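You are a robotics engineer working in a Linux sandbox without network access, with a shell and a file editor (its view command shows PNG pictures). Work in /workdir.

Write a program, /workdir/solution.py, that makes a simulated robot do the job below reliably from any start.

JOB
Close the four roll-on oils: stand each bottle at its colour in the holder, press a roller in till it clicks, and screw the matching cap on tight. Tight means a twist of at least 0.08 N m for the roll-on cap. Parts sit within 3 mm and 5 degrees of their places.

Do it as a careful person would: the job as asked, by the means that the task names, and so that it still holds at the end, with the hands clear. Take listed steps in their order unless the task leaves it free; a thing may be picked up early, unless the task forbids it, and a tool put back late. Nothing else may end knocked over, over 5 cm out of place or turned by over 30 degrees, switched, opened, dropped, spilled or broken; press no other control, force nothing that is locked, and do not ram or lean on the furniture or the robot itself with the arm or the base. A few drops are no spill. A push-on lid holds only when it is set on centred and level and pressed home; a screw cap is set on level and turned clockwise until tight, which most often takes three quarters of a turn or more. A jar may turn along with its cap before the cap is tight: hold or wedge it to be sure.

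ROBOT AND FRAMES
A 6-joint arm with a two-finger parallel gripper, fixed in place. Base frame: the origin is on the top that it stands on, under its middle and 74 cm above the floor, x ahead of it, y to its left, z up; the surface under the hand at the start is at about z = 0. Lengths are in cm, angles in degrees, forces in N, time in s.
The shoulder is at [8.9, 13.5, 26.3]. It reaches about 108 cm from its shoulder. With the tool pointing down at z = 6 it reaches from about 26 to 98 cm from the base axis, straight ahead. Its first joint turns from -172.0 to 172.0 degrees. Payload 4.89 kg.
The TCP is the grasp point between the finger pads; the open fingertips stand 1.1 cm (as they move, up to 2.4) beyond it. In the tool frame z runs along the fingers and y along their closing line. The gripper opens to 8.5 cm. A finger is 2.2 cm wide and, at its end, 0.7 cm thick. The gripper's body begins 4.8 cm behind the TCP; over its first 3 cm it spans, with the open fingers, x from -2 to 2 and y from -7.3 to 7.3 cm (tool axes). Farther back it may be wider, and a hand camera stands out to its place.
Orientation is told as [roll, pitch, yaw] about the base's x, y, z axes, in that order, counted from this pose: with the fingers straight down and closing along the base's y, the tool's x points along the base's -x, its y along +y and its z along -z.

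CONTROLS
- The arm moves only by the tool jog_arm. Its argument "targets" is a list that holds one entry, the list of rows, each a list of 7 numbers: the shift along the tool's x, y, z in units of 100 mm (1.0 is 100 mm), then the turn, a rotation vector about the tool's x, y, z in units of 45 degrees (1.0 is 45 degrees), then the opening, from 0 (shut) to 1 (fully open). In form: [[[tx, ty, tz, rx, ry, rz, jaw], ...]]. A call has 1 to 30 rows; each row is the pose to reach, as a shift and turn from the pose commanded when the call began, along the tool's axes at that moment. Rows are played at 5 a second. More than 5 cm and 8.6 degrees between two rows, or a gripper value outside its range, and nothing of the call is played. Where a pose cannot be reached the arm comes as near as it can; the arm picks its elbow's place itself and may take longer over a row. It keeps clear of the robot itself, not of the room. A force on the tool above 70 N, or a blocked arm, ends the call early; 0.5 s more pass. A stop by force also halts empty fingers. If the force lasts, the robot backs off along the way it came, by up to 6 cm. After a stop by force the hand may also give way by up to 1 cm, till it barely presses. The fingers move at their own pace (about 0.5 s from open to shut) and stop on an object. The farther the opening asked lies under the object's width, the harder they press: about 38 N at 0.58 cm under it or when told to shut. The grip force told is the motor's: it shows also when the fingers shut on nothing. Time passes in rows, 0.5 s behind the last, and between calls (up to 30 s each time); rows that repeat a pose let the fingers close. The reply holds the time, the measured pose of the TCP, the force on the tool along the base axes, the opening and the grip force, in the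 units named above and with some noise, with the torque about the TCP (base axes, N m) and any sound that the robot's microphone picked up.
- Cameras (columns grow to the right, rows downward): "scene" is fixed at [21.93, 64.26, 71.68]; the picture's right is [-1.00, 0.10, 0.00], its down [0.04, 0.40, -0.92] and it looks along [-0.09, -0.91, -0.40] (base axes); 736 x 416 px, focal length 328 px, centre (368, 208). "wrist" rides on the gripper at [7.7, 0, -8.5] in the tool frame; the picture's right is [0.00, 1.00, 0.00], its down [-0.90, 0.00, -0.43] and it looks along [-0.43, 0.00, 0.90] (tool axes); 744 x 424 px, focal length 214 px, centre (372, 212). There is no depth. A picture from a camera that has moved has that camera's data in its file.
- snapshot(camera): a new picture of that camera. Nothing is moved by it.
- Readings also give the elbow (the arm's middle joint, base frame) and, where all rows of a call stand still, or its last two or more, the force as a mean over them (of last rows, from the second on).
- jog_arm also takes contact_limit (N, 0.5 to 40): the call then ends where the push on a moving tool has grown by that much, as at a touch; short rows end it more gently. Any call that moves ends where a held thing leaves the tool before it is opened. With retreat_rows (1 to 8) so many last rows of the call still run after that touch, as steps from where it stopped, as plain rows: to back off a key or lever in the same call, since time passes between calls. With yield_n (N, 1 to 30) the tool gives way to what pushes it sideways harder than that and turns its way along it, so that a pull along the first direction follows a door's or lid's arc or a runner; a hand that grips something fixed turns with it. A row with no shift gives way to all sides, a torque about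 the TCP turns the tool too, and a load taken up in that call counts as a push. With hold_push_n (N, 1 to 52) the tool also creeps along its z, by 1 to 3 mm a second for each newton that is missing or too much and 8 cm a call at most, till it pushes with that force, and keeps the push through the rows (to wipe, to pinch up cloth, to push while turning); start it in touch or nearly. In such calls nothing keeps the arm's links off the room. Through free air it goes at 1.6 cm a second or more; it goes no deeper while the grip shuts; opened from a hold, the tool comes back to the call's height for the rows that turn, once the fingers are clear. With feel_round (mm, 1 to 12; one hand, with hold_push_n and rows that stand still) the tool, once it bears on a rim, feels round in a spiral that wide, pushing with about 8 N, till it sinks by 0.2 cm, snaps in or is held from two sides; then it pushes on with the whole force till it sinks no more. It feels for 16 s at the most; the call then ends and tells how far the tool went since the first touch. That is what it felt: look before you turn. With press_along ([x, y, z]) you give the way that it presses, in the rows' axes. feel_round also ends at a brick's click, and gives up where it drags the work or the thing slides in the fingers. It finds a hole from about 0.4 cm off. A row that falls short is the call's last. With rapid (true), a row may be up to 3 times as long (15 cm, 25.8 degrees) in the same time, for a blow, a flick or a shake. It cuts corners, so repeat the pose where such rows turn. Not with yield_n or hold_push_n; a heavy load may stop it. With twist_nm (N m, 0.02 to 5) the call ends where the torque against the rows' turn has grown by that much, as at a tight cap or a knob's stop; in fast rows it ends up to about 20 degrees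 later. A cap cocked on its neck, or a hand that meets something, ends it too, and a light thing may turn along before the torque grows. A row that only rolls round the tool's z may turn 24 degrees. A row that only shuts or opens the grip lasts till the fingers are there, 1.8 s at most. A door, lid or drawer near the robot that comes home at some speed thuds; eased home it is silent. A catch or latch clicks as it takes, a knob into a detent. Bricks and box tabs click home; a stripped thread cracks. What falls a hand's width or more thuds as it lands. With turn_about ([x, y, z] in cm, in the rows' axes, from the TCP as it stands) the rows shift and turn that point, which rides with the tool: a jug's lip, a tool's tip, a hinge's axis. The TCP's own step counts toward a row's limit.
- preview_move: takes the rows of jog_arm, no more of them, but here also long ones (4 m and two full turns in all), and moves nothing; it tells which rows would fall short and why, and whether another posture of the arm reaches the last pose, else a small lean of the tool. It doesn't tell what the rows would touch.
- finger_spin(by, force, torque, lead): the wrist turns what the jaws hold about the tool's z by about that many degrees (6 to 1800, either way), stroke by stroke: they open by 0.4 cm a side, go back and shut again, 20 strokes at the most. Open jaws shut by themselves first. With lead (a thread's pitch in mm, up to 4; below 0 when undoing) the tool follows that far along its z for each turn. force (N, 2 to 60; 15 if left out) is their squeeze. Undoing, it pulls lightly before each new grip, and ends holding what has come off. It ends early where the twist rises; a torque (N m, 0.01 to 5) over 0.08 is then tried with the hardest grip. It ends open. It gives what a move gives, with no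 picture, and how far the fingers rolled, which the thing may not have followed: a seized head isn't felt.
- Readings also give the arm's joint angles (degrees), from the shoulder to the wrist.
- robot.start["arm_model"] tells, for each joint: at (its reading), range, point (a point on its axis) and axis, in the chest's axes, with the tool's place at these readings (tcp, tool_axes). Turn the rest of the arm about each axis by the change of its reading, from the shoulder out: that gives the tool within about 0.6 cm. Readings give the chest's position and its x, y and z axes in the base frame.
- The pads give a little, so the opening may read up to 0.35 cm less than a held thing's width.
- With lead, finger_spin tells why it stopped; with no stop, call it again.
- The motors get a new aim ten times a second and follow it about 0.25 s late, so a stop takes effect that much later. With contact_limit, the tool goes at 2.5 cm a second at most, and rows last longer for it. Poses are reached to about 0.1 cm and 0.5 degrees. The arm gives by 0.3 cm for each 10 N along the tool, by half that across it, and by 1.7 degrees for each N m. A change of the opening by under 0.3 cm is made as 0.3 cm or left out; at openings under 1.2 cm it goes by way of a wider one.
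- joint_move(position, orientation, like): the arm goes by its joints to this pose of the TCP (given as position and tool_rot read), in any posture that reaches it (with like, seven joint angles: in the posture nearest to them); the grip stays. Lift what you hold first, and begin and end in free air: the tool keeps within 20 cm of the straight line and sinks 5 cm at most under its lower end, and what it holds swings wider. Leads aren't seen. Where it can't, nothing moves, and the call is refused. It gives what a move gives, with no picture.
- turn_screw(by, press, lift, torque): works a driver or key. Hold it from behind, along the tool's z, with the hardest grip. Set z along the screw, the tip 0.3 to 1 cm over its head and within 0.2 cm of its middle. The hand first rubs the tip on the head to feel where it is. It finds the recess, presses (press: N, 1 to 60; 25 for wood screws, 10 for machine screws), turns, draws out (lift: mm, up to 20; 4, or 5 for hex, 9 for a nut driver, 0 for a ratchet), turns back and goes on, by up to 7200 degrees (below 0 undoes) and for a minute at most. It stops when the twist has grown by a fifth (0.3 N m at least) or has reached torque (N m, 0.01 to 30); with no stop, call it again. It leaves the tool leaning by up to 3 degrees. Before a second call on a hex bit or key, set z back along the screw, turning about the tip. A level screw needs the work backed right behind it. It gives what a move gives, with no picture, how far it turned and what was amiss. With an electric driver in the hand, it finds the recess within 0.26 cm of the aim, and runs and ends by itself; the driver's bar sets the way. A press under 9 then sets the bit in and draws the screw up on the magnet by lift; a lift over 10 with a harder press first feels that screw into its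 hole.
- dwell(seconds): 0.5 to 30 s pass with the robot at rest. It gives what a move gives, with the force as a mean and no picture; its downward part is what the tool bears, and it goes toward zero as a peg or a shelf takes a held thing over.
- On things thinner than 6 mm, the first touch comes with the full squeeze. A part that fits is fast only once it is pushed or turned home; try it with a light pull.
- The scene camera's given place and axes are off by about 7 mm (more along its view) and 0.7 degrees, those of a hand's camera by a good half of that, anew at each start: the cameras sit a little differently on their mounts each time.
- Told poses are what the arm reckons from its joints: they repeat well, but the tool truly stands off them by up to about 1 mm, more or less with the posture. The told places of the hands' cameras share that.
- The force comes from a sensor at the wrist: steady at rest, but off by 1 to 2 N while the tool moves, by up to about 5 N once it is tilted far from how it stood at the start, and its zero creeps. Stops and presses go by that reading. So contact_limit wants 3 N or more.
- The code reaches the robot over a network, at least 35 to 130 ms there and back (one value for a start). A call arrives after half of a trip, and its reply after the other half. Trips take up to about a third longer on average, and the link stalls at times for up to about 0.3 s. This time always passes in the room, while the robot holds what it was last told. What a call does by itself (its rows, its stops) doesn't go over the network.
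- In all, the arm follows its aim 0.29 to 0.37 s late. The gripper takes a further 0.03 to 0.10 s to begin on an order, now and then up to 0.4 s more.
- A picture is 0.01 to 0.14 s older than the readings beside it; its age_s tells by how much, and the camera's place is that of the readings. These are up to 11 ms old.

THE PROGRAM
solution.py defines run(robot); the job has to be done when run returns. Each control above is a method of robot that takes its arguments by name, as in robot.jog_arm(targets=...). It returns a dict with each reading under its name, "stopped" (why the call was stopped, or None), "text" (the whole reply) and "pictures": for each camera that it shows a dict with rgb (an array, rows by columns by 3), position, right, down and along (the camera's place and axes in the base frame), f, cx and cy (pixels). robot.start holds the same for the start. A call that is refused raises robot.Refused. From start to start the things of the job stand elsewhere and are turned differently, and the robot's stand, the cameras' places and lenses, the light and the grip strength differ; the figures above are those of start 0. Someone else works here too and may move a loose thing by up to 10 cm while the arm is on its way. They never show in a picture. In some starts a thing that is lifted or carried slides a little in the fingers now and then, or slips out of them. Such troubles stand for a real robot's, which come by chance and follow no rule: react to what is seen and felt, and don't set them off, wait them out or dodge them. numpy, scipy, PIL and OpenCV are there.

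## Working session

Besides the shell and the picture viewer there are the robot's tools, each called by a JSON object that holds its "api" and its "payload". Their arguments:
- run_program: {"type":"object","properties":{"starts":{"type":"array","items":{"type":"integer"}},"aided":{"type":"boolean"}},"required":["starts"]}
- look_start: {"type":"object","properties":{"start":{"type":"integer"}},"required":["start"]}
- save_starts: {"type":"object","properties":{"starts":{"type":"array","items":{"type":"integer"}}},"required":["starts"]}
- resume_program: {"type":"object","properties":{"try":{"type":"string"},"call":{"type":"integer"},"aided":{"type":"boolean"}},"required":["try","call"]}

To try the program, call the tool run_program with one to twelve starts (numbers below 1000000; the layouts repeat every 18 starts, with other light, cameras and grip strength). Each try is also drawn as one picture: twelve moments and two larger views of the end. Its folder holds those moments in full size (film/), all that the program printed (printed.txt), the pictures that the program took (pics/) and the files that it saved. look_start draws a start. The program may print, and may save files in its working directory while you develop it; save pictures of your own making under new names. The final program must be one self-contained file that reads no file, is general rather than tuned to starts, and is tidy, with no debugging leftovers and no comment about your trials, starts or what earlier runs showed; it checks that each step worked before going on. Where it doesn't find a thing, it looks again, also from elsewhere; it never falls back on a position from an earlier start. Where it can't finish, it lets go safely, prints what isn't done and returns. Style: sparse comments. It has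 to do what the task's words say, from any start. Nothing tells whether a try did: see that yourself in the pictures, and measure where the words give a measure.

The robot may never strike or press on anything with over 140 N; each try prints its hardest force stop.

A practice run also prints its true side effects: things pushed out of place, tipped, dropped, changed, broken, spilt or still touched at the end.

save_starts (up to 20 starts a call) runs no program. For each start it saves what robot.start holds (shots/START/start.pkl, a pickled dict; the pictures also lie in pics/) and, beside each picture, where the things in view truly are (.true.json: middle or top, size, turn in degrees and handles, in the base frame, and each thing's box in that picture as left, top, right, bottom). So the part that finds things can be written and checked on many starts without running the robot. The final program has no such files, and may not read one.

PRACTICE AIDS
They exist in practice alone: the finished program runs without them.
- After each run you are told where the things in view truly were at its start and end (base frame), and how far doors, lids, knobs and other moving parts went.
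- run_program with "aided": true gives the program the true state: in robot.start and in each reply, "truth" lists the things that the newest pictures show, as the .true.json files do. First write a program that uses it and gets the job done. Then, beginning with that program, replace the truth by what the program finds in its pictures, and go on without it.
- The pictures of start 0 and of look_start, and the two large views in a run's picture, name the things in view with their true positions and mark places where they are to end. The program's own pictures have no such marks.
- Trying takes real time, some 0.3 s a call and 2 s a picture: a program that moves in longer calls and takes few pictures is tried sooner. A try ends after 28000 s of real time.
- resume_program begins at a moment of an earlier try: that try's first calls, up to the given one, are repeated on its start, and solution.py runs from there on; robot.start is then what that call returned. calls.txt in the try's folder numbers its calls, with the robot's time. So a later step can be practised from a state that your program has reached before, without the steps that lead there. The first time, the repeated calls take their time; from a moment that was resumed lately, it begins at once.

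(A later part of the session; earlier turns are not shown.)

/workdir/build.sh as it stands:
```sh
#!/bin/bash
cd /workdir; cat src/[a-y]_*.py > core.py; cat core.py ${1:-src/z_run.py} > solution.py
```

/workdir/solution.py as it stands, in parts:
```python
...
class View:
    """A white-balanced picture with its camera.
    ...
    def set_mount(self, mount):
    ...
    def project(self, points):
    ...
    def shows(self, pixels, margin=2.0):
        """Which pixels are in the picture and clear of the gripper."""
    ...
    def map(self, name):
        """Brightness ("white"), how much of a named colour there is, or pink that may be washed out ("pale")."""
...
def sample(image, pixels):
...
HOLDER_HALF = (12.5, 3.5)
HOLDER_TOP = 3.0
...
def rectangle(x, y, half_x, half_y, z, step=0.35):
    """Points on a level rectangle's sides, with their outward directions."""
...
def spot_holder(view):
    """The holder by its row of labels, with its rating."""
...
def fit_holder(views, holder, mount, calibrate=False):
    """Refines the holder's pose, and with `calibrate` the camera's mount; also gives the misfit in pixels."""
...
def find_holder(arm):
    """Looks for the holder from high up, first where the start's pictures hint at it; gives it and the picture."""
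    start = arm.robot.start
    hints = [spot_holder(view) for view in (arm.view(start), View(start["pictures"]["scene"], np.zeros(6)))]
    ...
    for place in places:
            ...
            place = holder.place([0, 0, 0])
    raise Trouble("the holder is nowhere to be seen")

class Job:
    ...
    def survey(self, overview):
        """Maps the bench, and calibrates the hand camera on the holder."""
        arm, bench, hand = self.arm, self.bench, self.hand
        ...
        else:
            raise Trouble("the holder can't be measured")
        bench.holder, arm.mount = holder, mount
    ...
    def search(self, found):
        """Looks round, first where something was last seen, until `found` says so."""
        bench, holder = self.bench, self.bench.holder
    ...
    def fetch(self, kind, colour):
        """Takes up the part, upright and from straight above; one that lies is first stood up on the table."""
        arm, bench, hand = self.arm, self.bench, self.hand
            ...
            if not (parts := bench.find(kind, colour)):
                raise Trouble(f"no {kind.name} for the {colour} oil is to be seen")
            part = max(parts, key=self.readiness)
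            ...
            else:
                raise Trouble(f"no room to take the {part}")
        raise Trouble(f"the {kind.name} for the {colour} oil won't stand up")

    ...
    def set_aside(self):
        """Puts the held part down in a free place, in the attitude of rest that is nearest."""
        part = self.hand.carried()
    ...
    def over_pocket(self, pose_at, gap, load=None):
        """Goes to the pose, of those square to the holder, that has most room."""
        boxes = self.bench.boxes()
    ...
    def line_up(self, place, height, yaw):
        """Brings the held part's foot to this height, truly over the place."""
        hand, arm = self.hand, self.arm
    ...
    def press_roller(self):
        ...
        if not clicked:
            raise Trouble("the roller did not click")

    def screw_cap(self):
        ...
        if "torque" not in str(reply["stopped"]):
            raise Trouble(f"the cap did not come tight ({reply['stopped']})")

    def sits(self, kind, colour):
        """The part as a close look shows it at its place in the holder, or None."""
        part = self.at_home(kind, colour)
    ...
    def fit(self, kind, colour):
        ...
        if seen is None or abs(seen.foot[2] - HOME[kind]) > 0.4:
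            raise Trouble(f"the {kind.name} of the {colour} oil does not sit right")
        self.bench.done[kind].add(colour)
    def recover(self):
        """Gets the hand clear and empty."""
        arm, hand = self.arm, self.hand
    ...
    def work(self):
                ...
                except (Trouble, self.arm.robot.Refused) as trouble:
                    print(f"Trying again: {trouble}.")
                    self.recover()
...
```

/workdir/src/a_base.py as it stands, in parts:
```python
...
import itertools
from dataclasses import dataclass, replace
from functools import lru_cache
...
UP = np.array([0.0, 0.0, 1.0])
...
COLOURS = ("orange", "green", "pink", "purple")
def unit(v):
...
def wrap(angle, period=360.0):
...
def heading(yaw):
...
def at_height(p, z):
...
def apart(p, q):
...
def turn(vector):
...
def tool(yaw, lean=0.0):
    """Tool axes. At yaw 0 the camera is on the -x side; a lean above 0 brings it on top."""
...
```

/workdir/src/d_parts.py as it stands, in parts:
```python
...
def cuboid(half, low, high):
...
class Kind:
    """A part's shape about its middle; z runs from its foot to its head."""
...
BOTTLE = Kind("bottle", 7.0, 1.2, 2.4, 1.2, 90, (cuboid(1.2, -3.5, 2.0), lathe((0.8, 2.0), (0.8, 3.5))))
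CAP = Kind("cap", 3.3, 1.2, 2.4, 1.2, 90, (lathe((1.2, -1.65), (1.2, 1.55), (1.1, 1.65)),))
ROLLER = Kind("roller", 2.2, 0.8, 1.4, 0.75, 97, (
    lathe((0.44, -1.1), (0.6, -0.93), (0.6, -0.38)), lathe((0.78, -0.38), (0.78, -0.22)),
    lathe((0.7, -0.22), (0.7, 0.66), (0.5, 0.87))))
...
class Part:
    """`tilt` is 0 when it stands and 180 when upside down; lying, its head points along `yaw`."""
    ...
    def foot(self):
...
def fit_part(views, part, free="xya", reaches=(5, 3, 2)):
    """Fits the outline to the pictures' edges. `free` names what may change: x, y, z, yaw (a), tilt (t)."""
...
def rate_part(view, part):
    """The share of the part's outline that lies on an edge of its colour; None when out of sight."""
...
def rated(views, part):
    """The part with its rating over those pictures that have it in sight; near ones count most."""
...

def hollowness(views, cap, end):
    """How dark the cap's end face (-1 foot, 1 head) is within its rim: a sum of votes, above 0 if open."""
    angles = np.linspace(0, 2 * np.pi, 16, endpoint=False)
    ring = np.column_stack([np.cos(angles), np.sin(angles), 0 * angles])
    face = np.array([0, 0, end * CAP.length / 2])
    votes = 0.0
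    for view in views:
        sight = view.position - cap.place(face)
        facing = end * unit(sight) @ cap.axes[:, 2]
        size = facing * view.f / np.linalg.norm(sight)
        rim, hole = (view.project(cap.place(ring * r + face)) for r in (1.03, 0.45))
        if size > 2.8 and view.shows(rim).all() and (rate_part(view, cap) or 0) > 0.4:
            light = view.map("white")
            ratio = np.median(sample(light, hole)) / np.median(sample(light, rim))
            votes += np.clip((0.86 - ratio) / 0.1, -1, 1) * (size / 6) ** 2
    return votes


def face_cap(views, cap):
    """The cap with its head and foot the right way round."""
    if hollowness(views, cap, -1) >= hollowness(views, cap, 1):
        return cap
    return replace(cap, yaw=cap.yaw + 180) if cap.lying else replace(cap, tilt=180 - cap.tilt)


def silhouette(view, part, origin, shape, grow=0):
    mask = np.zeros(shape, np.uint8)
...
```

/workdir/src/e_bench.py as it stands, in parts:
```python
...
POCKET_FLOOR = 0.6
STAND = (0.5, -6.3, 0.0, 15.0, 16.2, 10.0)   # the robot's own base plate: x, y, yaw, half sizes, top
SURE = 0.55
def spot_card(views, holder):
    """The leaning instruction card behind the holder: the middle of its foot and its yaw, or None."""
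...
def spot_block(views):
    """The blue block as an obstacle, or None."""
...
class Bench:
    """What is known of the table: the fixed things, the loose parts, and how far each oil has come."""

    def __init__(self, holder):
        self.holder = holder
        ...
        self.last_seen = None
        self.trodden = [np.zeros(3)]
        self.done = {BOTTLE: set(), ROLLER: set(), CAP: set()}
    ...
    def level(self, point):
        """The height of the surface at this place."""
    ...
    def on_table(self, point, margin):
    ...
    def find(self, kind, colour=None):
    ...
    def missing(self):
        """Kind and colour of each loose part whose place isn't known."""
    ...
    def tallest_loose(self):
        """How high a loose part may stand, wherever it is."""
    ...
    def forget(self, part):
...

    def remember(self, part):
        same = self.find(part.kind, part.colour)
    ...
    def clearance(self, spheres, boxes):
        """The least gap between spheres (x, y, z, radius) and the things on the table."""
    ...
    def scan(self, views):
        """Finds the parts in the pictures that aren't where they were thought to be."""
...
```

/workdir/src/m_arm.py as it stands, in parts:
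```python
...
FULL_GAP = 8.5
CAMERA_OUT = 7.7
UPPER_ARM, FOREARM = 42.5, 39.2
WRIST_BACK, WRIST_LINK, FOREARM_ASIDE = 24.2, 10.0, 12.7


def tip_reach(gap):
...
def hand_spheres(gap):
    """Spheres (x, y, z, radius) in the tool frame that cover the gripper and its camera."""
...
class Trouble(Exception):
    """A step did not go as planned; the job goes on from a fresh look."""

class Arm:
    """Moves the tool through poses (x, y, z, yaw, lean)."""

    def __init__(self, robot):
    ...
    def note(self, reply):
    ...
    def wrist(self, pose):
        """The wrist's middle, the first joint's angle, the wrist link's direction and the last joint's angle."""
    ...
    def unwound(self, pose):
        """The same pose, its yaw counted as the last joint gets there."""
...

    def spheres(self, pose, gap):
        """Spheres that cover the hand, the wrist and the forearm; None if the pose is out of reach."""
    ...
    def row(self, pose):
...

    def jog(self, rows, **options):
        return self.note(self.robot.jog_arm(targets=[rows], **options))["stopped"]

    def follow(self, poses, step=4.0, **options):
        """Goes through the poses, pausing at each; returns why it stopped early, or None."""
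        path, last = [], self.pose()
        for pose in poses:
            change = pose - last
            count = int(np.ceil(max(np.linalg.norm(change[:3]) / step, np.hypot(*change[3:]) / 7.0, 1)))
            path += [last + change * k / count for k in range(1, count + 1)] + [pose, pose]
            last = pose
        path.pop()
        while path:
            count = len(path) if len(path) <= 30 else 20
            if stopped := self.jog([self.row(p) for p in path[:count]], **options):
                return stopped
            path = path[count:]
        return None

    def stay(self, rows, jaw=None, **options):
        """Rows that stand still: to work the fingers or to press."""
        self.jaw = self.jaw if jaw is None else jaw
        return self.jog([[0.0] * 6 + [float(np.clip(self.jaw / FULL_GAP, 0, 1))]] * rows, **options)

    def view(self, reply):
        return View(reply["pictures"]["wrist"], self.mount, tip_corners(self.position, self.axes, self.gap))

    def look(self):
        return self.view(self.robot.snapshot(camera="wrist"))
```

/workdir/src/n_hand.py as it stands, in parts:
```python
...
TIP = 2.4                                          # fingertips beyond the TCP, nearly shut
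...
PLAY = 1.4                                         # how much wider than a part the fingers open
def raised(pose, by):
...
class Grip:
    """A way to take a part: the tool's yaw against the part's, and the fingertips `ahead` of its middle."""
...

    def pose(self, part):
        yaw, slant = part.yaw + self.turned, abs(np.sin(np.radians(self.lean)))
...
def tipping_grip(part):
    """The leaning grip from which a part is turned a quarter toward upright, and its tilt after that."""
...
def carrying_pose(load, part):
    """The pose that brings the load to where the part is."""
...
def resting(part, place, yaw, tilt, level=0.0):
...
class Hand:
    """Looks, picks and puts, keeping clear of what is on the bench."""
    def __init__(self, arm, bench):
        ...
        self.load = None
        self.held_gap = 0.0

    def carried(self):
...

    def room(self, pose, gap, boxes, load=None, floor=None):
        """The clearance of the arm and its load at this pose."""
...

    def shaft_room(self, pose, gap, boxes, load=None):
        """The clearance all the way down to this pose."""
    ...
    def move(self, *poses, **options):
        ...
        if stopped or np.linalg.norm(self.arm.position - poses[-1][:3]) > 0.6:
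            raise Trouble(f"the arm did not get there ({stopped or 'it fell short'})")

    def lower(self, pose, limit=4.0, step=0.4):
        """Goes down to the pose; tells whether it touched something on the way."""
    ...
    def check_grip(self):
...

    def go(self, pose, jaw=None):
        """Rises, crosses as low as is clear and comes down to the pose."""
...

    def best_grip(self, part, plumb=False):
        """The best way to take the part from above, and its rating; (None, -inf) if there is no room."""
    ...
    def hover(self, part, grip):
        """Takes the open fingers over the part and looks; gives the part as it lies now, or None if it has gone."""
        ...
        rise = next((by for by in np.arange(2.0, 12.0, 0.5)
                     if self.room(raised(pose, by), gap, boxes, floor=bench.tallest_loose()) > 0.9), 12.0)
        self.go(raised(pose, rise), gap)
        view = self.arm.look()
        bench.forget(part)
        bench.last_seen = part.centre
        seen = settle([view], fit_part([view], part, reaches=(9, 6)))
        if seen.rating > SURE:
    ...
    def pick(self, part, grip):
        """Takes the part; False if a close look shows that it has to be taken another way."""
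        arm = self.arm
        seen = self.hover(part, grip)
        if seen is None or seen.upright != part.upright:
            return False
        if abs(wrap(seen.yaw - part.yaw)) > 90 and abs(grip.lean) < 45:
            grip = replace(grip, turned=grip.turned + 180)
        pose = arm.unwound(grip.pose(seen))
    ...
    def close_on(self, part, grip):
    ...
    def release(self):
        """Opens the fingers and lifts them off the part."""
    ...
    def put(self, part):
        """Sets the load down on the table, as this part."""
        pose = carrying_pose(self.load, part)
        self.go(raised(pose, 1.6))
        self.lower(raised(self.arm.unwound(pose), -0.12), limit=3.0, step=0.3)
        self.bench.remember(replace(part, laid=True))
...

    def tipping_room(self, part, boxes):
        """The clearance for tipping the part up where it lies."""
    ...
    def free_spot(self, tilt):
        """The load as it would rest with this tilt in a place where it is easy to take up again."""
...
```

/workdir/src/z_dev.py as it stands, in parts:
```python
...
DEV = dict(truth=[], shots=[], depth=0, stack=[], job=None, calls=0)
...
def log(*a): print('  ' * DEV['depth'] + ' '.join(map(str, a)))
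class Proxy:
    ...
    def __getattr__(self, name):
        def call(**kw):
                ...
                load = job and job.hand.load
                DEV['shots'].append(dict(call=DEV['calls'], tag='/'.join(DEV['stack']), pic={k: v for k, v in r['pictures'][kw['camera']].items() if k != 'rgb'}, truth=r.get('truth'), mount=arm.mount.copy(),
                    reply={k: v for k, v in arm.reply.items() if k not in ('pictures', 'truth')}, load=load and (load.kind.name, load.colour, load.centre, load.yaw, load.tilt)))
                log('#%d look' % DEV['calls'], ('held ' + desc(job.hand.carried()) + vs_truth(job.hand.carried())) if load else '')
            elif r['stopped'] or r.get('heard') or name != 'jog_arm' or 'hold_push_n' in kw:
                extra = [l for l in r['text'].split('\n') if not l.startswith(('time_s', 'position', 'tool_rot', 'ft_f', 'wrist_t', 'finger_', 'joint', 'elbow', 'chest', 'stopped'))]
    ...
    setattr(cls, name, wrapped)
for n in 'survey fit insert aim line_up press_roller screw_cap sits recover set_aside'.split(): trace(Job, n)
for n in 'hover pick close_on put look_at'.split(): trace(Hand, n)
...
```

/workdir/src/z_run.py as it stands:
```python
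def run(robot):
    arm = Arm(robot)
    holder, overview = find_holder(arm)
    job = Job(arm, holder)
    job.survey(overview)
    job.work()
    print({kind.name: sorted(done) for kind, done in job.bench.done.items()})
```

View /workdir/tmp/a.png

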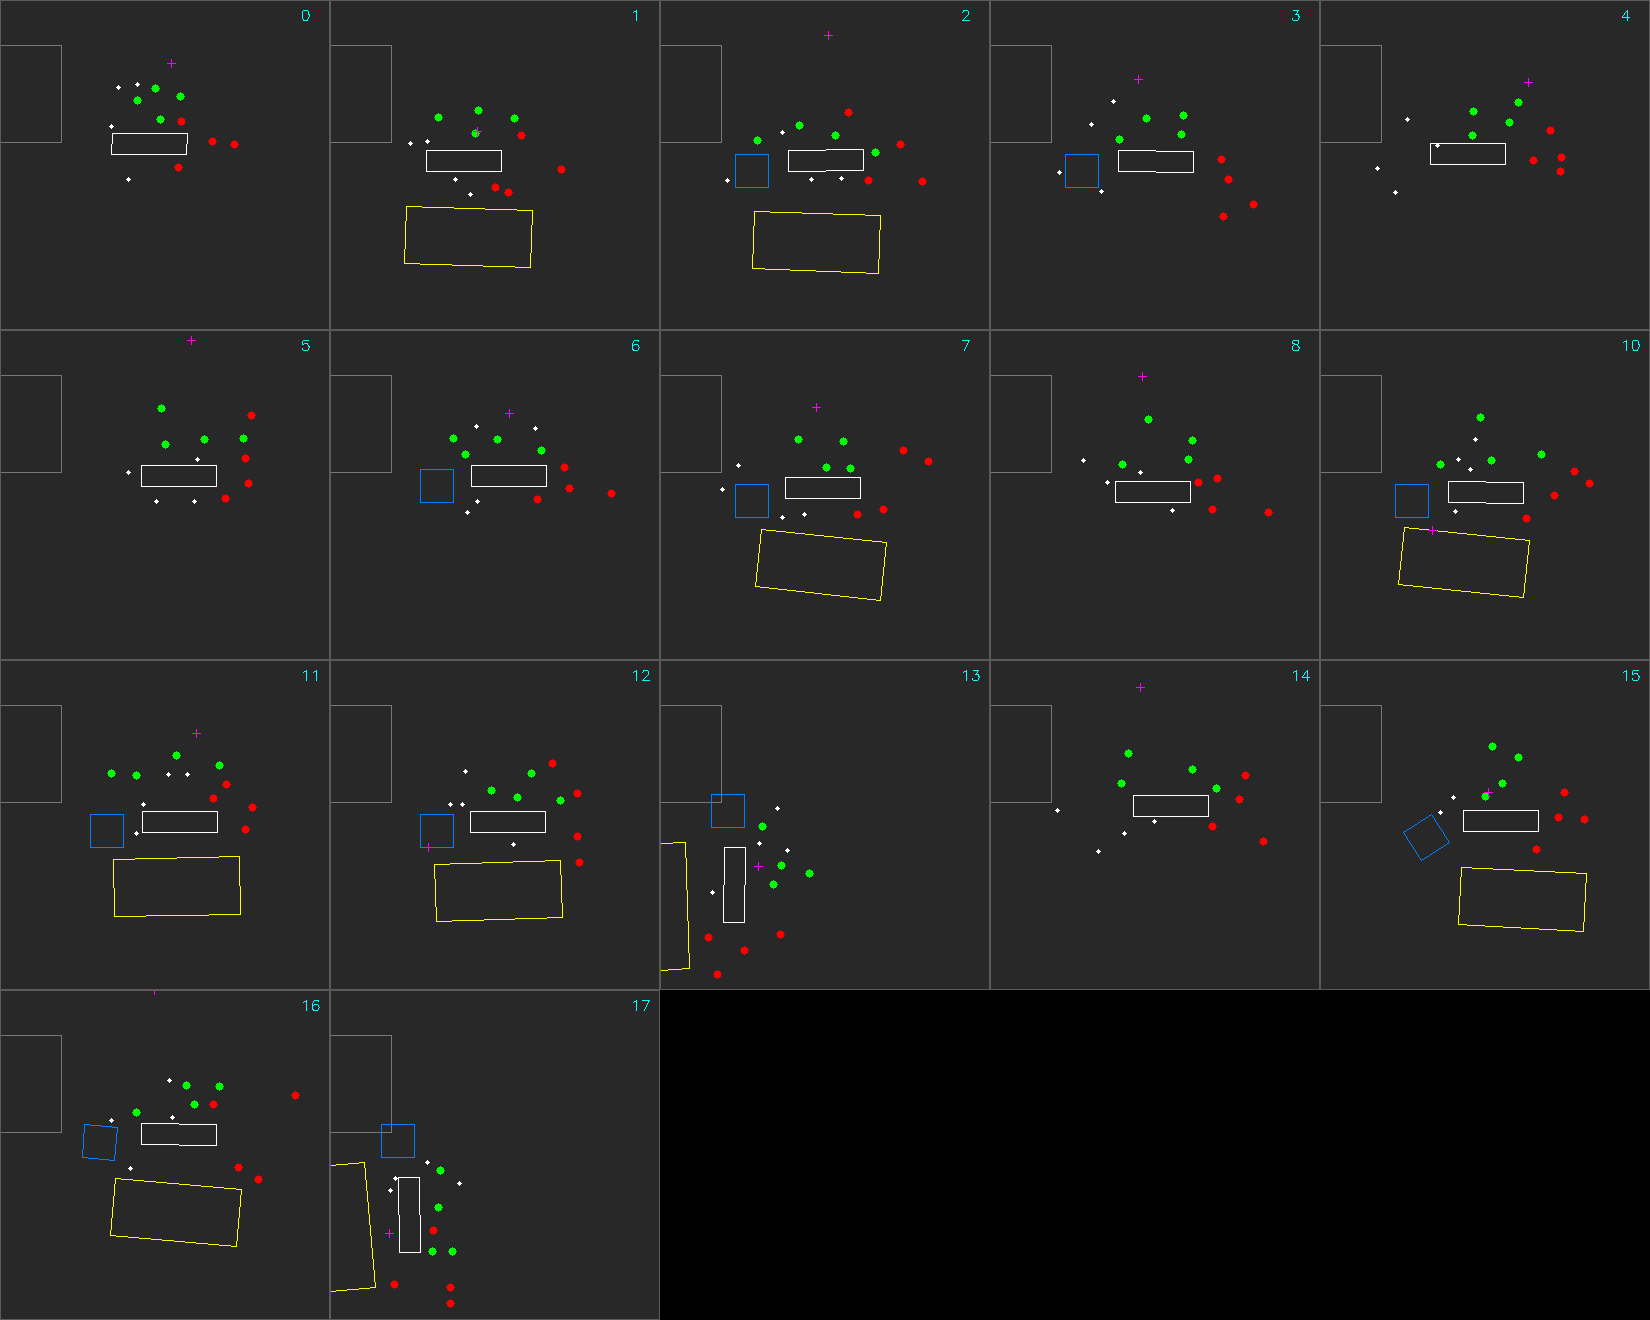

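```bash
cd /workdir && cp -r src src_v1 && python - <<'E'
import re
def sub(fn, a, b):
    s=open(fn).read(); assert s.count(a)==1,(fn,a[:50],s.count(a)); open(fn,'w').write(s.replace(a,b))
def between(fn, a, b, new):
    s=open(fn).read(); i=s.index(a); j=s.index(b,i) if b else len(s); open(fn,'w').write(s[:i]+new+s[j:])

# ---- parts
between('src/d_parts.py','def hollowness','def silhouette','''def hollowness(views, cap, end):
    """How much the cap's end (-1 foot, 1 head) looks like a hole within a rim: votes, above 0 if open."""
    angles = np.linspace(0, 2 * np.pi, 24, endpoint=False)
    ring = np.column_stack([np.cos(angles), np.sin(angles), 0 * angles])
    face = np.array([0, 0, end * CAP.length / 2])
    votes = 0.0
    for view in views:
        sight = view.position - cap.place(face)
        size = end * unit(sight) @ cap.axes[:, 2] * view.f / np.linalg.norm(sight)
        rings = view.project(cap.place(np.multiply.outer((1.02, 0.62, 0.25, 0.5, 0.7), ring) + face))
        if size > 2.8 and view.shows(rings).all() and (rate_part(view, cap) or 0) > 0.4:
            light = np.log(np.maximum(sample(view.map("white"), rings), 1.0))
            contrast = np.percentile(light[0] - light[1], 70)
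            uneven = np.ptp(np.percentile(light[2:], [10, 90]))
            votes += np.clip((contrast + uneven - 0.62) / 0.15, -1, 1) * (size / 6) ** 2
    return votes


def face_cap(views, cap):
    """The cap with its head and foot the right way round."""
    if hollowness(views, cap, 1) - hollowness(views, cap, -1) < 0.15:
        return cap
    return replace(cap, yaw=cap.yaw + 180) if cap.lying else replace(cap, tilt=180 - cap.tilt)


''')
sub('src/d_parts.py','CAP = Kind(','SUNK_BOTTLE = replace(BOTTLE, pieces=(cuboid(1.2, -1.1, 2.0), BOTTLE.pieces[1]))   # what the holder leaves in sight\nCAP = Kind(')
sub('src/e_bench.py','15.0, 16.2, 10.0)','15.0, 16.2, 11.0)')

# ---- arm
sub('src/m_arm.py','WRIST_BACK, WRIST_LINK, FOREARM_ASIDE = 24.2, 10.0, 12.7\n','WRIST_BACK, WRIST_LINK, FOREARM_ASIDE = 24.2, 10.0, 12.7\nMAST, MAST_RADIUS = (-12.0, -14.0), 13.0   # the forearm keeps this far from the robot\'s mast\n')
sub('src/m_arm.py','''

class Arm:''','''

class NoWay(Trouble):
    """The arm can't get to a pose, and has not set out."""


class Arm:''')
between('src/m_arm.py','    def spheres(self','    def pose(self','''    def posture(self, pose):
        """Points along the wrist and the forearm, and whether the arm can take this pose."""
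        middle, swing, link, roll = self.wrist(pose)
        corner = middle + WRIST_LINK * link
        end = corner - FOREARM_ASIDE * heading(swing + 90)
        out, up = (end - self.shoulder) @ heading(swing), end[2] - self.shoulder[2]
        span = np.hypot(out, up)
        bend = (UPPER_ARM ** 2 + span ** 2 - FOREARM ** 2) / (2 * UPPER_ARM * span)
        rise = np.arctan2(up, out) + np.arccos(min(bend, 1.0))
        elbow = self.shoulder + UPPER_ARM * (np.cos(rise) * heading(swing) + np.sin(rise) * UP)
        links = np.concatenate([np.linspace(middle, corner, 3), np.linspace(corner, end, 3)[1:],
                                np.linspace(end, elbow, 7)[1:]])
        free = np.linalg.norm(links[:, :2] - MAST, axis=1).min() > MAST_RADIUS
        return links, free and abs(roll) < 170 and out > 9 and 15.3 < span < UPPER_ARM + FOREARM - 0.7

''')
between('src/m_arm.py','    def jog(self','    def stay(self','''    def jog(self, rows, **options):
        reply = self.note(self.robot.jog_arm(targets=[rows], **options))
        return reply["stopped"] or ("out of reach" if "out of reach" in reply["text"] else None)

    def steps(self, poses, length, angle):
        """The way to each of the poses in turn, cut into steps."""
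        legs = []
        for first, last in zip([self.pose(), *poses], poses):
            change = last - first
            count = int(np.ceil(max(np.linalg.norm(change[:3]) / length, np.hypot(*change[3:]) / angle, 1)))
            legs.append(list(np.linspace(first, last, count + 1)[1:]))
        return legs

    def can_follow(self, poses):
        rows = [self.row(pose) for leg in self.steps(poses, 12.0, 40.0) for pose in leg]
        return "fall short" not in self.robot.preview_move(targets=[rows[:30]])["text"]

    def follow(self, poses, step=4.0, **options):
        """Goes through the poses, pausing at each; returns why it stopped early, or None."""
        path = [pose for leg in self.steps(poses, step, 7.0) for pose in leg + 2 * leg[-1:]][:-1]
        while path:
            count = len(path) if len(path) <= 30 else 20
            if stopped := self.jog([self.row(p) for p in path[:count]], **options):
                return stopped
            path = path[count:]
        return None

''')

# ---- hand
sub('src/n_hand.py','        self.held_gap = 0.0\n','        self.barred = []   # poses that the arm could not get to\n')
between('src/n_hand.py','    def room(self','    def shaft_room','''    def clearance(self, pose, gap, boxes, load=None, floor=None):
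        """How near the arm and its load come to anything at this pose."""
        axes, hand = tool(*pose[3:]), hand_spheres(round(gap, 1))
        groups = [(hand[:, :3] @ axes.T + pose[:3], hand[:, 3]), (self.arm.posture(pose)[0], 5.5)]
        if load:
            reach = load.kind.length / 2 - load.kind.radius
            along = turn([0, 0, load.yaw + pose[3]]) @ turn([0, load.tilt + pose[4], 0]) @ UP
            middles = pose[:3] + axes @ load.centre + np.linspace(-reach, reach, 4)[:, None] * along
            groups.append((middles, 1.3 * load.kind.radius))
        spheres = np.concatenate([np.column_stack([p, np.broadcast_to(r, len(p))]) for p, r in groups])
        least = self.bench.clearance(spheres, boxes)
        return least if floor is None else min(least, np.min(spheres[:, 2] - spheres[:, 3]) - floor)

    def room(self, pose, gap, boxes, load=None, floor=None):
        """The clearance at this pose, or -inf if it is out of reach."""
        barred = any(np.linalg.norm(pose[:3] - p[:3]) < 2.5 and abs(wrap(pose[3] - p[3])) + abs(pose[4] - p[4]) < 14
                     for p in self.barred)
        return -np.inf if barred or not self.arm.posture(pose)[1] else self.clearance(pose, gap, boxes, load, floor)

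''')
sub('src/n_hand.py','''            raise Trouble(f"the arm did not get there ({stopped or 'it fell short'})")''','''            raise Trouble(f"the arm did not get there ({stopped or 'it fell short'})")''')
between('src/n_hand.py','    def go(self','    def best_grip','''    def crossing(self, goal, gap, bulge):
        """The lowest clear way across to above the goal, bent outward by `bulge`; None if there is none."""
        arm, boxes, floor = self.arm, self.bench.boxes(), self.bench.tallest_loose()
        start = arm.pose()
        count = int((apart(start, goal) + 2 * bulge) / 5 + np.hypot(*(goal - start)[3:]) / 16) + 2
        for height in np.arange(min(start[2], goal[2]), 40, 1.0):
            first, last = (raised(p, max(height - p[2], 0)) for p in (start, goal))
            middle = (first + last) / 2
            middle[:2] += bulge * unit(middle[:2] - arm.shoulder[:2])
            line = [*np.linspace(first, middle, count), *np.linspace(last, middle, count)]
            if all(self.clearance(p, gap, boxes, self.load, floor) > 0.9 for p in line):
                return [first, middle, last] if bulge else [first, last]
        return None

    def go(self, pose, jaw=None, lowest=0.0):
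        """Rises, crosses and comes down to the pose, if it can go on from there to `lowest` under it."""
        arm, goal = self.arm, self.arm.unwound(pose)
        for bulge in (0, 8, 16):
            way = self.crossing(goal, max(arm.gap, jaw or 0.0), bulge)
            if way and arm.can_follow(way + [raised(goal, -lowest)]):
                break
        else:
            self.barred += [goal, raised(goal, -lowest)]
            raise NoWay("no clear way for the arm")
        if way[0][2] > arm.position[2] + 0.2:
            self.move(way[0], step=2.5)
        arm.jaw = arm.jaw if jaw is None else jaw
        self.move(*way[1:], *[goal] * bool(way[-1][2] > goal[2]))

    def look_at(self, point, height, turns=(0, 40, -40, 90, -90)):
        """A picture of this place from about this height, or None if the camera can't get there."""
        boxes = self.bench.boxes()
        for rise, turned, ahead in itertools.product((0, 4, 9, 15), turns, (3.0, 8.0, 14.0)):
            yaw = self.arm.swing(point) + turned
            pose = np.array([*at_height(point + (CAMERA_OUT - ahead) * heading(yaw), height + rise), yaw, 0.0])
            if self.room(pose, FULL_GAP, boxes) > 2.5:
                with suppress(NoWay):
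                    self.go(pose, FULL_GAP)
                    return self.arm.look()
        return None

''')
sub('src/a_base.py','from dataclasses','from contextlib import suppress\nfrom dataclasses')
sub('src/n_hand.py','''if self.room(raised(pose, by), gap, boxes, floor=bench.tallest_loose()) > 0.9), 12.0)
        self.go(raised(pose, rise), gap)''','''if self.clearance(raised(pose, by), gap, boxes, floor=bench.tallest_loose()) > 0.9), 12.0)
        self.go(raised(pose, rise), gap, rise)''')
sub('src/n_hand.py','        self.go(raised(pose, 1.6))\n','        self.go(raised(pose, 1.6), lowest=1.6)\n')
sub('src/n_hand.py','''    def tipping_room''','''    def let_go(self):
        """Sets the load down wherever the hand is."""
        self.bench.last_seen = self.carried().centre
        self.load = None
        self.lower(self.arm.pose(at_height(self.arm.position, TIP + 0.3)), limit=3.0)
        self.arm.stay(3, jaw=self.arm.gap + PLAY)
        self.arm.follow([raised(self.arm.pose(), 8.0)], step=1.5)

    def tipping_room''')
E
cat > src/o_job.py <<'E'
# ---------------------------------------------------------------- the job

HIGH = 32.0
MOUTH = {BOTTLE: HOLDER_TOP, ROLLER: 7.6, CAP: 9.2}   # height of a part's foot as it starts to go in
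ENTERED = {BOTTLE: 1.8, ROLLER: 7.3, CAP: 7.3}        # once it is surely in
HOME = {BOTTLE: POCKET_FLOOR, ROLLER: 6.9, CAP: 6.3}  # and once it is home
CAP_TORQUE = 0.12
THREAD_LEAD = 2.5
ATTEMPTS = 6


def find_holder(arm):
    """Looks for the holder from high up, first where the start's pictures hint at it; gives it and the picture."""
    start = arm.robot.start
    hints = [spot_holder(view) for view in (arm.view(start), View(start["pictures"]["scene"], np.zeros(6)))]
    places = [holder.place([0, 0, 0]) for rating, holder in sorted(hints, key=lambda h: -h[0]) if rating > 0.5]
    places += [arm.shoulder + 48 * heading(angle) for angle in (-35, -65, -85, 0, 35, 70)]
    arm.follow([arm.pose(at_height(arm.position, max(arm.position[2], HIGH)))])
    for place in places:
        for _ in range(3):
            yaw = arm.swing(place)
            pose = np.array([*at_height(place + 3 * heading(yaw), HIGH), yaw, 0.0])
            if not arm.can_follow([pose]) or arm.follow([pose]):
                break
            view = arm.look()
            rating, holder = spot_holder(view)
            if rating < 0.5:
                break
            if rating > 0.8 and apart(place, holder.place([0, 0, 0])) < 8:
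                return holder, view
            place = holder.place([0, 0, 0])
    raise Trouble("the holder is nowhere to be seen")


class Job:
    def __init__(self, arm, holder):
        self.arm = arm
        self.bench = Bench(holder)
        self.hand = Hand(arm, self.bench)
        self.left_on = set()   # kind and colour of the parts that were let go at their place

    def survey(self, overview):
        """Maps the bench, and calibrates the hand camera on the holder."""
        arm, bench, hand = self.arm, self.bench, self.hand
        bench.card = spot_card([overview], bench.holder)
        wide = [hand.look_at(bench.holder.place([x, y, 0]), 22) for x, y in ((22, 6), (-2, 8), (-24, 6))]
        wide = [view for view in wide if view]
        bench.card = spot_card(wide + [overview], bench.holder)
        middle = bench.holder.place([0, 0.5, 0])
        square = wrap(bench.holder.yaw - arm.swing(middle), 90)
        for height in (11.5, 14.0, 17.0):
            close = [hand.look_at(middle, height, (square + t, square + t + 20, square + t - 20)) for t in (90, 0, -90)]
            close = [view for view in close if view]
            if len(close) > 1:
                holder, mount, misfit = fit_holder(close, bench.holder, np.zeros(6), calibrate=True)
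                if misfit < 0.5:
                    break
        else:
            raise Trouble("the holder can't be measured")
        bench.holder, arm.mount = holder, mount
        for view in wide + [overview]:
            view.set_mount(mount)
        bench.card = spot_card(wide + [overview], holder) or bench.card
        bench.block = spot_block(wide + [overview])
        bench.scan(wide)
        self.search(lambda: not bench.missing())
        bench.trodden += [p.centre for p in bench.parts] + list(holder.place(rectangle(0, 0, *HOLDER_HALF, 0)[0]))

    def search(self, found):
        """Looks round, first where something was last seen, until `found` says so."""
        bench, holder = self.bench, self.bench.holder
        looks = []
        if bench.last_seen is not None:
            looks = [(bench.last_seen, 14, 0), (bench.last_seen, 20, 100), (bench.last_seen, 14, -100)]
        looks += [(holder.place([x, y, 0]), 16, turned) for x, y, turned in (
            (30, 0, 0), (15, 15, 0), (-10, 15, 0), (-27, 0, 0), (-10, -7, 60), (10, -7, 60), (42, 12, 0), (42, -10, 0),
            (25, 28, 0), (0, 30, 0), (-25, 22, 0), (-30, -12, -60), (0, -7, -90), (0, 6, 120), (26, -14, -60))]
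        for point, height, turned in looks:
            if found():
                return
            if view := self.hand.look_at(point, height, (turned, turned + 40, turned - 40)):
                bench.scan([view])

    def fetch(self, kind, colour):
        """Takes up the part, upright and from straight above; one that lies is first stood up on the table."""
        bench, hand = self.bench, self.hand
        for _ in range(16):
            self.search(lambda: bench.find(kind, colour))
            if not (parts := bench.find(kind, colour)):
                raise Trouble(f"no {kind.name} for the {colour} oil is to be seen")
            part = max(parts, key=self.readiness)
            if part.upright and (grip := hand.best_grip(part, plumb=True)[0]):
                if hand.pick(part, grip):
                    return
            elif self.can_tip(part):
                grip, tilt = tipping_grip(part)
                if hand.pick(part, grip):
                    held = hand.carried()
                    hand.put(resting(held, held.centre, held.yaw, tilt))
            elif grip := hand.best_grip(part)[0]:
                if hand.pick(part, grip):
                    self.set_aside()
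            else:
                bench.lose(part)
                raise Trouble(f"no room to take the {part}")
        raise Trouble(f"the {kind.name} for the {colour} oil won't stand up")

    def can_tip(self, part):
        if part.upright or self.bench.level(part.centre) > 0 or not self.bench.on_table(part.centre, 0.0):
            return False
        outward = abs(wrap(part.yaw - self.arm.swing(part.centre))) < 60
        return outward and self.hand.tipping_room(part, self.bench.boxes(part)) > (0.2 if part.laid else 1.5)

    def readiness(self, part):
        return 4 * part.upright + 2 * self.can_tip(part) + max(self.hand.best_grip(part)[1], -9)

    def set_aside(self):
        """Puts the held part down in a free place, in the attitude of rest that is nearest."""
        part = self.hand.carried()
        tilt = min((0.0, part.kind.lying_tilt, 180.0), key=lambda t: abs(t - part.tilt))
        for _ in range(5):
            with suppress(NoWay):
                return self.hand.put(self.hand.free_spot(tilt))
        raise Trouble(f"no way to put the {part} down")

    def at_home(self, kind, colour):
        centre = at_height(self.bench.holder.pocket(colour), HOME[kind] + kind.length / 2)
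        return Part(kind, "white" if kind is ROLLER else colour, centre, self.bench.holder.yaw)

    def over_pocket(self, pose_at, gap, load=None):
        """Goes to the pose, of those square to the holder, that has most room."""
        boxes = self.bench.boxes()
        poses = [pose_at(self.bench.holder.yaw + turned) for turned in (-90, 0, 180, 90)]
        for pose in sorted(poses, key=lambda p: -min(self.hand.room(p, gap, boxes, load), 0.5)):
            with suppress(NoWay):
                return self.hand.go(pose, None if load else gap, lowest=4.5)
        raise Trouble("no way to the holder")

    def aim(self, view, colour):
        """Where the pocket is in this picture."""
        bench = self.bench
        holder, _, misfit = fit_holder([view], bench.holder, self.arm.mount)
        view.set_mount(self.arm.mount)
        pocket = holder.pocket(colour)
        if misfit > 0.5 or apart(pocket, bench.holder.pocket(colour)) > 0.3:
            pocket = bench.holder.pocket(colour)
        return pocket

    def line_up(self, place, height, yaw):
        """Brings the held part's foot to this height, truly over the place."""
        hand, arm = self.hand, self.arm
        pose = carrying_pose(hand.load, resting(hand.load, place, yaw, 0.0, height))
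        if hand.lower(pose):
            return
        for _ in range(3):
            error = at_height(place - hand.carried().foot, 0)
            if np.linalg.norm(error) < 0.025:
                break
            hand.move(arm.pose(arm.position + error))

    def insert(self, colour):
        """Carries the held part to its pocket or bottle and brings it in."""
        arm, hand, load = self.arm, self.hand, self.hand.load
        kind, place = load.kind, self.bench.holder.pocket(colour)
        self.over_pocket(lambda yaw: carrying_pose(load, resting(load, place, yaw, 0.0, MOUTH[kind] + 1.5)), arm.gap, load)
        view = arm.look()
        place = self.aim(view, colour)
        yaw = arm.yaw - wrap(arm.yaw - self.bench.holder.yaw, 90)
        self.line_up(place, MOUTH[kind] + 0.25, yaw)
        if kind is CAP:
            self.line_up(place, 8.0, yaw)
        self.sink(kind)

    def sink(self, kind):
        """Lowers the held part till it bears, feeling for the way in where it bears too soon."""
        arm, hand = self.arm, self.hand
        arm.sounds = ""
        for last in (False, False, True):
            hand.lower(raised(arm.pose(), HOME[kind] - 0.3 - hand.carried().foot[2]), step=0.3)
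            height = hand.carried().foot[2]
            if height < (HOME[kind] + 0.25 if kind is BOTTLE and not last else ENTERED[kind]) or self.clicked():
                return
            if not last:
                arm.stay(10, hold_push_n=8, feel_round=3)
                hand.check_grip()
                self.ease_off()
        raise Trouble(f"the {hand.load} does not go in")

    def clicked(self):
        return any(word in self.arm.sounds for word in ("snap", "click"))

    def ease_off(self):
        self.arm.stay(6, hold_push_n=1.5)

    def press_roller(self):
        for force in (28, 40):
            self.arm.stay(8, hold_push_n=force)
            if self.clicked():
                break
        self.ease_off()
        self.hand.release()

    def screw_cap(self):
        arm, hand = self.arm, self.hand
        arm.stay(5, hold_push_n=4)
        hand.load = None
        for _ in range(3):
            reply = arm.note(arm.robot.finger_spin(by=540, force=15, torque=CAP_TORQUE, lead=THREAD_LEAD))
            if reply["stopped"]:
                break
        arm.jaw = max(arm.gap, 3.4)
        hand.move(raised(arm.pose(), 3.5), step=1.5)
        if "torque" not in str(reply["stopped"]):
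            raise Trouble(f"the cap did not come tight ({reply['stopped']})")

    def inspect(self, kind, colour):
        """The part as a close look shows it at its place in the holder, or None."""
        part = self.at_home(kind, colour)
        height = HOME[kind] + kind.length + 1.8 + TIP
        self.over_pocket(lambda yaw: np.array([*at_height(part.centre, height), yaw, 0.0]), 4.0)
        view = self.arm.look()
        shown = replace(part, kind=SUNK_BOTTLE) if kind is BOTTLE else part
        seen = rated([view], fit_part([view], shown, "z", reaches=(8, 5, 3, 2)))
        return replace(seen, kind=kind) if seen.rating > 0.4 and -0.5 < seen.foot[2] - HOME[kind] < 1.5 else None

    def retake(self, part):
        """Grips the part that stands under the open fingers."""
        grip = Grip(self.arm.yaw - part.yaw)
        self.hand.lower(grip.pose(part), limit=6.0)
        self.hand.close_on(part, grip)

    def fit(self, kind, colour):
        if (kind, colour) in self.left_on and (seen := self.inspect(kind, colour)):
            self.retake(seen)
            self.sink(kind)
        else:
            self.fetch(kind, colour)
            self.insert(colour)
        self.left_on.add((kind, colour))
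        {BOTTLE: self.hand.release, ROLLER: self.press_roller, CAP: self.screw_cap}[kind]()
        if kind is ROLLER and not self.clicked():
            raise Trouble("the roller did not click")
        seen = self.inspect(kind, colour)
        if seen is None or abs(seen.foot[2] - HOME[kind]) > 0.4:
            raise Trouble(f"the {kind.name} of the {colour} oil does not sit right")
        self.bench.done[kind].add(colour)
        self.hand.barred.clear()

    def recover(self):
        """Gets the hand clear and empty."""
        arm, hand = self.arm, self.hand
        if not hand.load:
            arm.stay(2, jaw=max(arm.jaw, 3.0))
        arm.follow([raised(arm.pose(), max(13.0 - arm.position[2], 4.0))], step=1.5)
        with suppress(Trouble, arm.robot.Refused):
            hand.check_grip()
            if hand.load:
                self.set_aside()
        if hand.load:
            hand.let_go()

    def work(self):
        bench = self.bench
        for kind, before in ((BOTTLE, None), (ROLLER, BOTTLE), (CAP, ROLLER)):
            tries = {colour: 0 for colour in COLOURS if before is None or colour in bench.done[before]}
            while left := [c for c in tries if c not in bench.done[kind] and tries[c] < ATTEMPTS]:
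                ease = {c: max(map(self.readiness, bench.find(kind, c)), default=-9) for c in left}
                colour = max(left, key=lambda c: ease[c] - tries[c])
                tries[colour] += 1
                try:
                    self.fit(kind, colour)
                except (Trouble, self.arm.robot.Refused) as trouble:
                    print(f"Trying again: {trouble}.")
                    self.recover()
        self.arm.follow([raised(self.arm.pose(), 8.0)])


E
python - <<'E'
def sub(fn, a, b):
    s=open(fn).read(); assert s.count(a)==1,(fn,a[:50],s.count(a)); open(fn,'w').write(s.replace(a,b))
sub('src/e_bench.py','''    def remember(self''','''    def lose(self, part):
        """Forgets the part, to look for it again from where it was."""
        self.forget(part)
        self.last_seen = part.centre

    def remember(self''')
sub('src/n_hand.py','''        bench.forget(part)
        bench.last_seen = part.centre
''','''        bench.lose(part)
''')
sub('src/n_hand.py','''        seen = self.hover(part, grip)
        if seen is None''','''        try:
            seen = self.hover(part, grip)
        except NoWay:
            return False
        if seen is None''')
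sub('src/z_dev.py',"screw_cap sits recover","screw_cap inspect retake recover")
sub('src/z_dev.py',"            elif r['stopped'] or","            elif name == 'preview_move':\n                if 'short' in r['text']: log('#%d preview' % DEV['calls'], r['text'][:150])\n            elif r['stopped'] or")
E
./build.sh src/z_dev.py; python t12.py 2>&1 | cut -c1-200; cat runs/008_start0/solution.py | grep -n -A3 preview_move | head
```

```text
0 card 1.0 1.0 1.0 1.0 | [ 66. -20.] 0 | [ 57. -14.] 25 | [ 66. -20.] 0 | [ 57. -14.] 25 t 0.9 0.9
1 card 1.0 1.0 1.0 1.0 | [ 64. -29.] 0 | [ 61. -35.] 50 | [ 61. -23.] 0 | [ 61. -23.] -50 t 1.9 0.6
2 card 1.0 1.0 1.0 1.0 | [ 53. -13.] 25 | [ 53. -13.] 25 | [ 59. -16.] 50 | [ 59. -16.] 50 t 2.3 1.0
3 card 1.0 1.0 1.0 1.0 
     roller [ 18.2 -32.5   0.7] [ 0.6  0.3  0.1 -0.6 -0.7 -0.4 -0.1 -0.4 -0.7 -0.6  0.1  0.3] | [ 59. -41.] 50 | [ 59. -41.] 50 | [ 53. -41.] 50 | [ 53. -41.] 50 t 2.8 0.7
4 card 1.0 1.0 1.0 0.9 | [ 29. -20.] -50 | [ 29. -20.] -50 | [ 26. -23.] -50 | [ 26. -23.] -50 t 1.8 1.3
5 card 1.0 1.0 1.0 1.0 
     roller [ 60.9 -18.3   0.7] [-0.  -0.3 -0.6 -0.4  0.2  0.4  0.6  0.4  0.2 -0.4 -0.6 -0.3] | [ 34. -12.] -50 | [ 34. -12.] -50 | [37. -6.] -50 | [37. -6.] -50 t 2.7 1.5
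6 card 1.0 1.0 1.0 1.0 | [ 58. -12.] 50 | [ 58. -12.] 50 | [ 58. -12.] 50 | [ 58. -12.] 50 t 0.8 0.9
7 card 1.0 1.0 1.0 1.0 | [ 67. -16.] -25 | [ 67. -16.] -25 | [ 64. -16.] -25 | [ 64. -16.] -25 t 1.7 0.4
8 card 1.0 1.0 1.0 1.0 
     roller [ 34.3 -25.9   0.7] [ 0.1 -0.2 -0.5 -0.2 -0.2  0.   0.1  0.   0.1  0.4  0.3  0.1] | [ 70. -23.] -50 | [ 70. -23.] -50 | [ 70. -23.] -50 | [ 70. -23.] -50 t 2.8 1.8
10 card 1.0 1.0 1.0 1.0 | [ 56. -11.] 50 | [ 56. -11.] 50 | [ 56. -11.] 50 | [ 56. -11.] 50 t 1.3 1.0
11 card 1.0 1.0 1.0 1.0 
     roller [ 40.4 -32.9   0.7] [ 0.3  0.2  0.3  0.5  0.3  0.  -0.2 -0.7 -0.4 -0.2 -0.2  0.1] | [ 67. -17.] 25 | [ 67. -17.] 25 | [ 70. -17.] 25 | [ 70. -17.] 25 t 2.1 1.1
12 card 1.0 1.0 1.0 1.0 | [ 51. -11.] 50 | [ 51. -11.] 50 | [ 45. -11.] 50 | [ 45. -11.] 50 t 1.6 1.6
13 card 1.0 1.0 1.0 1.0 | [ 35. -62.] -50 | [ 35. -62.] -50 | [ 35. -62.] -50 | [ 35. -62.] -50 t 0.8 1.2
14 card 1.0 1.0 1.0 1.0 
     roller [ 49.8 -28.7   0.7] [-0.3 -0.6 -0.9 -0.7 -0.2  0.   0.3  0.  -0.2 -0.8 -0.9 -0.6] | [ 28. -20.] -50 | [ 28. -20.] -50 | [ 34. -23.] -50 | [ 34. -23.] -50 t 3.7 1.1
15 card 1.0 1.0 1.0 1.0 | [ 68. -17.] 0 | [35. -8.] -50 | [ 68. -17.] 0 | [41. -5.] -50 t 0.7 0.9
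16 card 1.0 1.0 1.0 1.0 
     roller [ 32.3 -18.6   0.7] [ 0.  -0.3 -0.6 -0.   0.2  0.5  0.7  0.4  0.1 -0.4 -0.5 -0.2] 
     roller [ 52.5 -17.4   0.7] [ 0.  -0.2 -0.5 -0.1  0.2  0.5  0.7  0.5  0.2 -0.1 -0.5 -0.2] | [ 76. -14.] -50 | [ 76. -14.] -50 | [ 76. -11.] -50 | [ 76. -11.] -50 t 2.4 1.1
17 card 1.0 1.0 1.0 1.0 
     roller [ 16.7 -37.7   0.7] [ 0.2 -0.  -0.6 -0.5 -0.1 -0.2 -0.5 -0.2 -0.1  0.3  0.4  0.4] | [ 34. -68.] -50 | [ 34. -68.] -50 | [ 34. -68.] -50 | [ 34. -68.] -50 t 2.3 0.4
1383:        try: t = robot.preview_move(targets=[rows])['text']
1384-        except robot.Refused as e: t = 'REFUSED ' + str(e)
1385-        out.append((pose, t))
1386-        if len(out) < 4: print(t)
```

```bash
cd /workdir && sed -i 's/self.bench = Bench(holder)/self.bench = Bench(holder, arm.robot.start["position"])/' src/o_job.py && sed -i 's/    def __init__(self, holder):/    def __init__(self, holder, start):/; s/self.trodden = \[np.zeros(3)\]/self.trodden = [np.zeros(3), np.array(start, float)]   # places known to be on the table/' src/e_bench.py && sed -i "s/self.bench = Bench(holder, start)/XX/" src/e_bench.py && ./build.sh src/z_dev.py && python -c "import core"
```

```text
(no output)
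```

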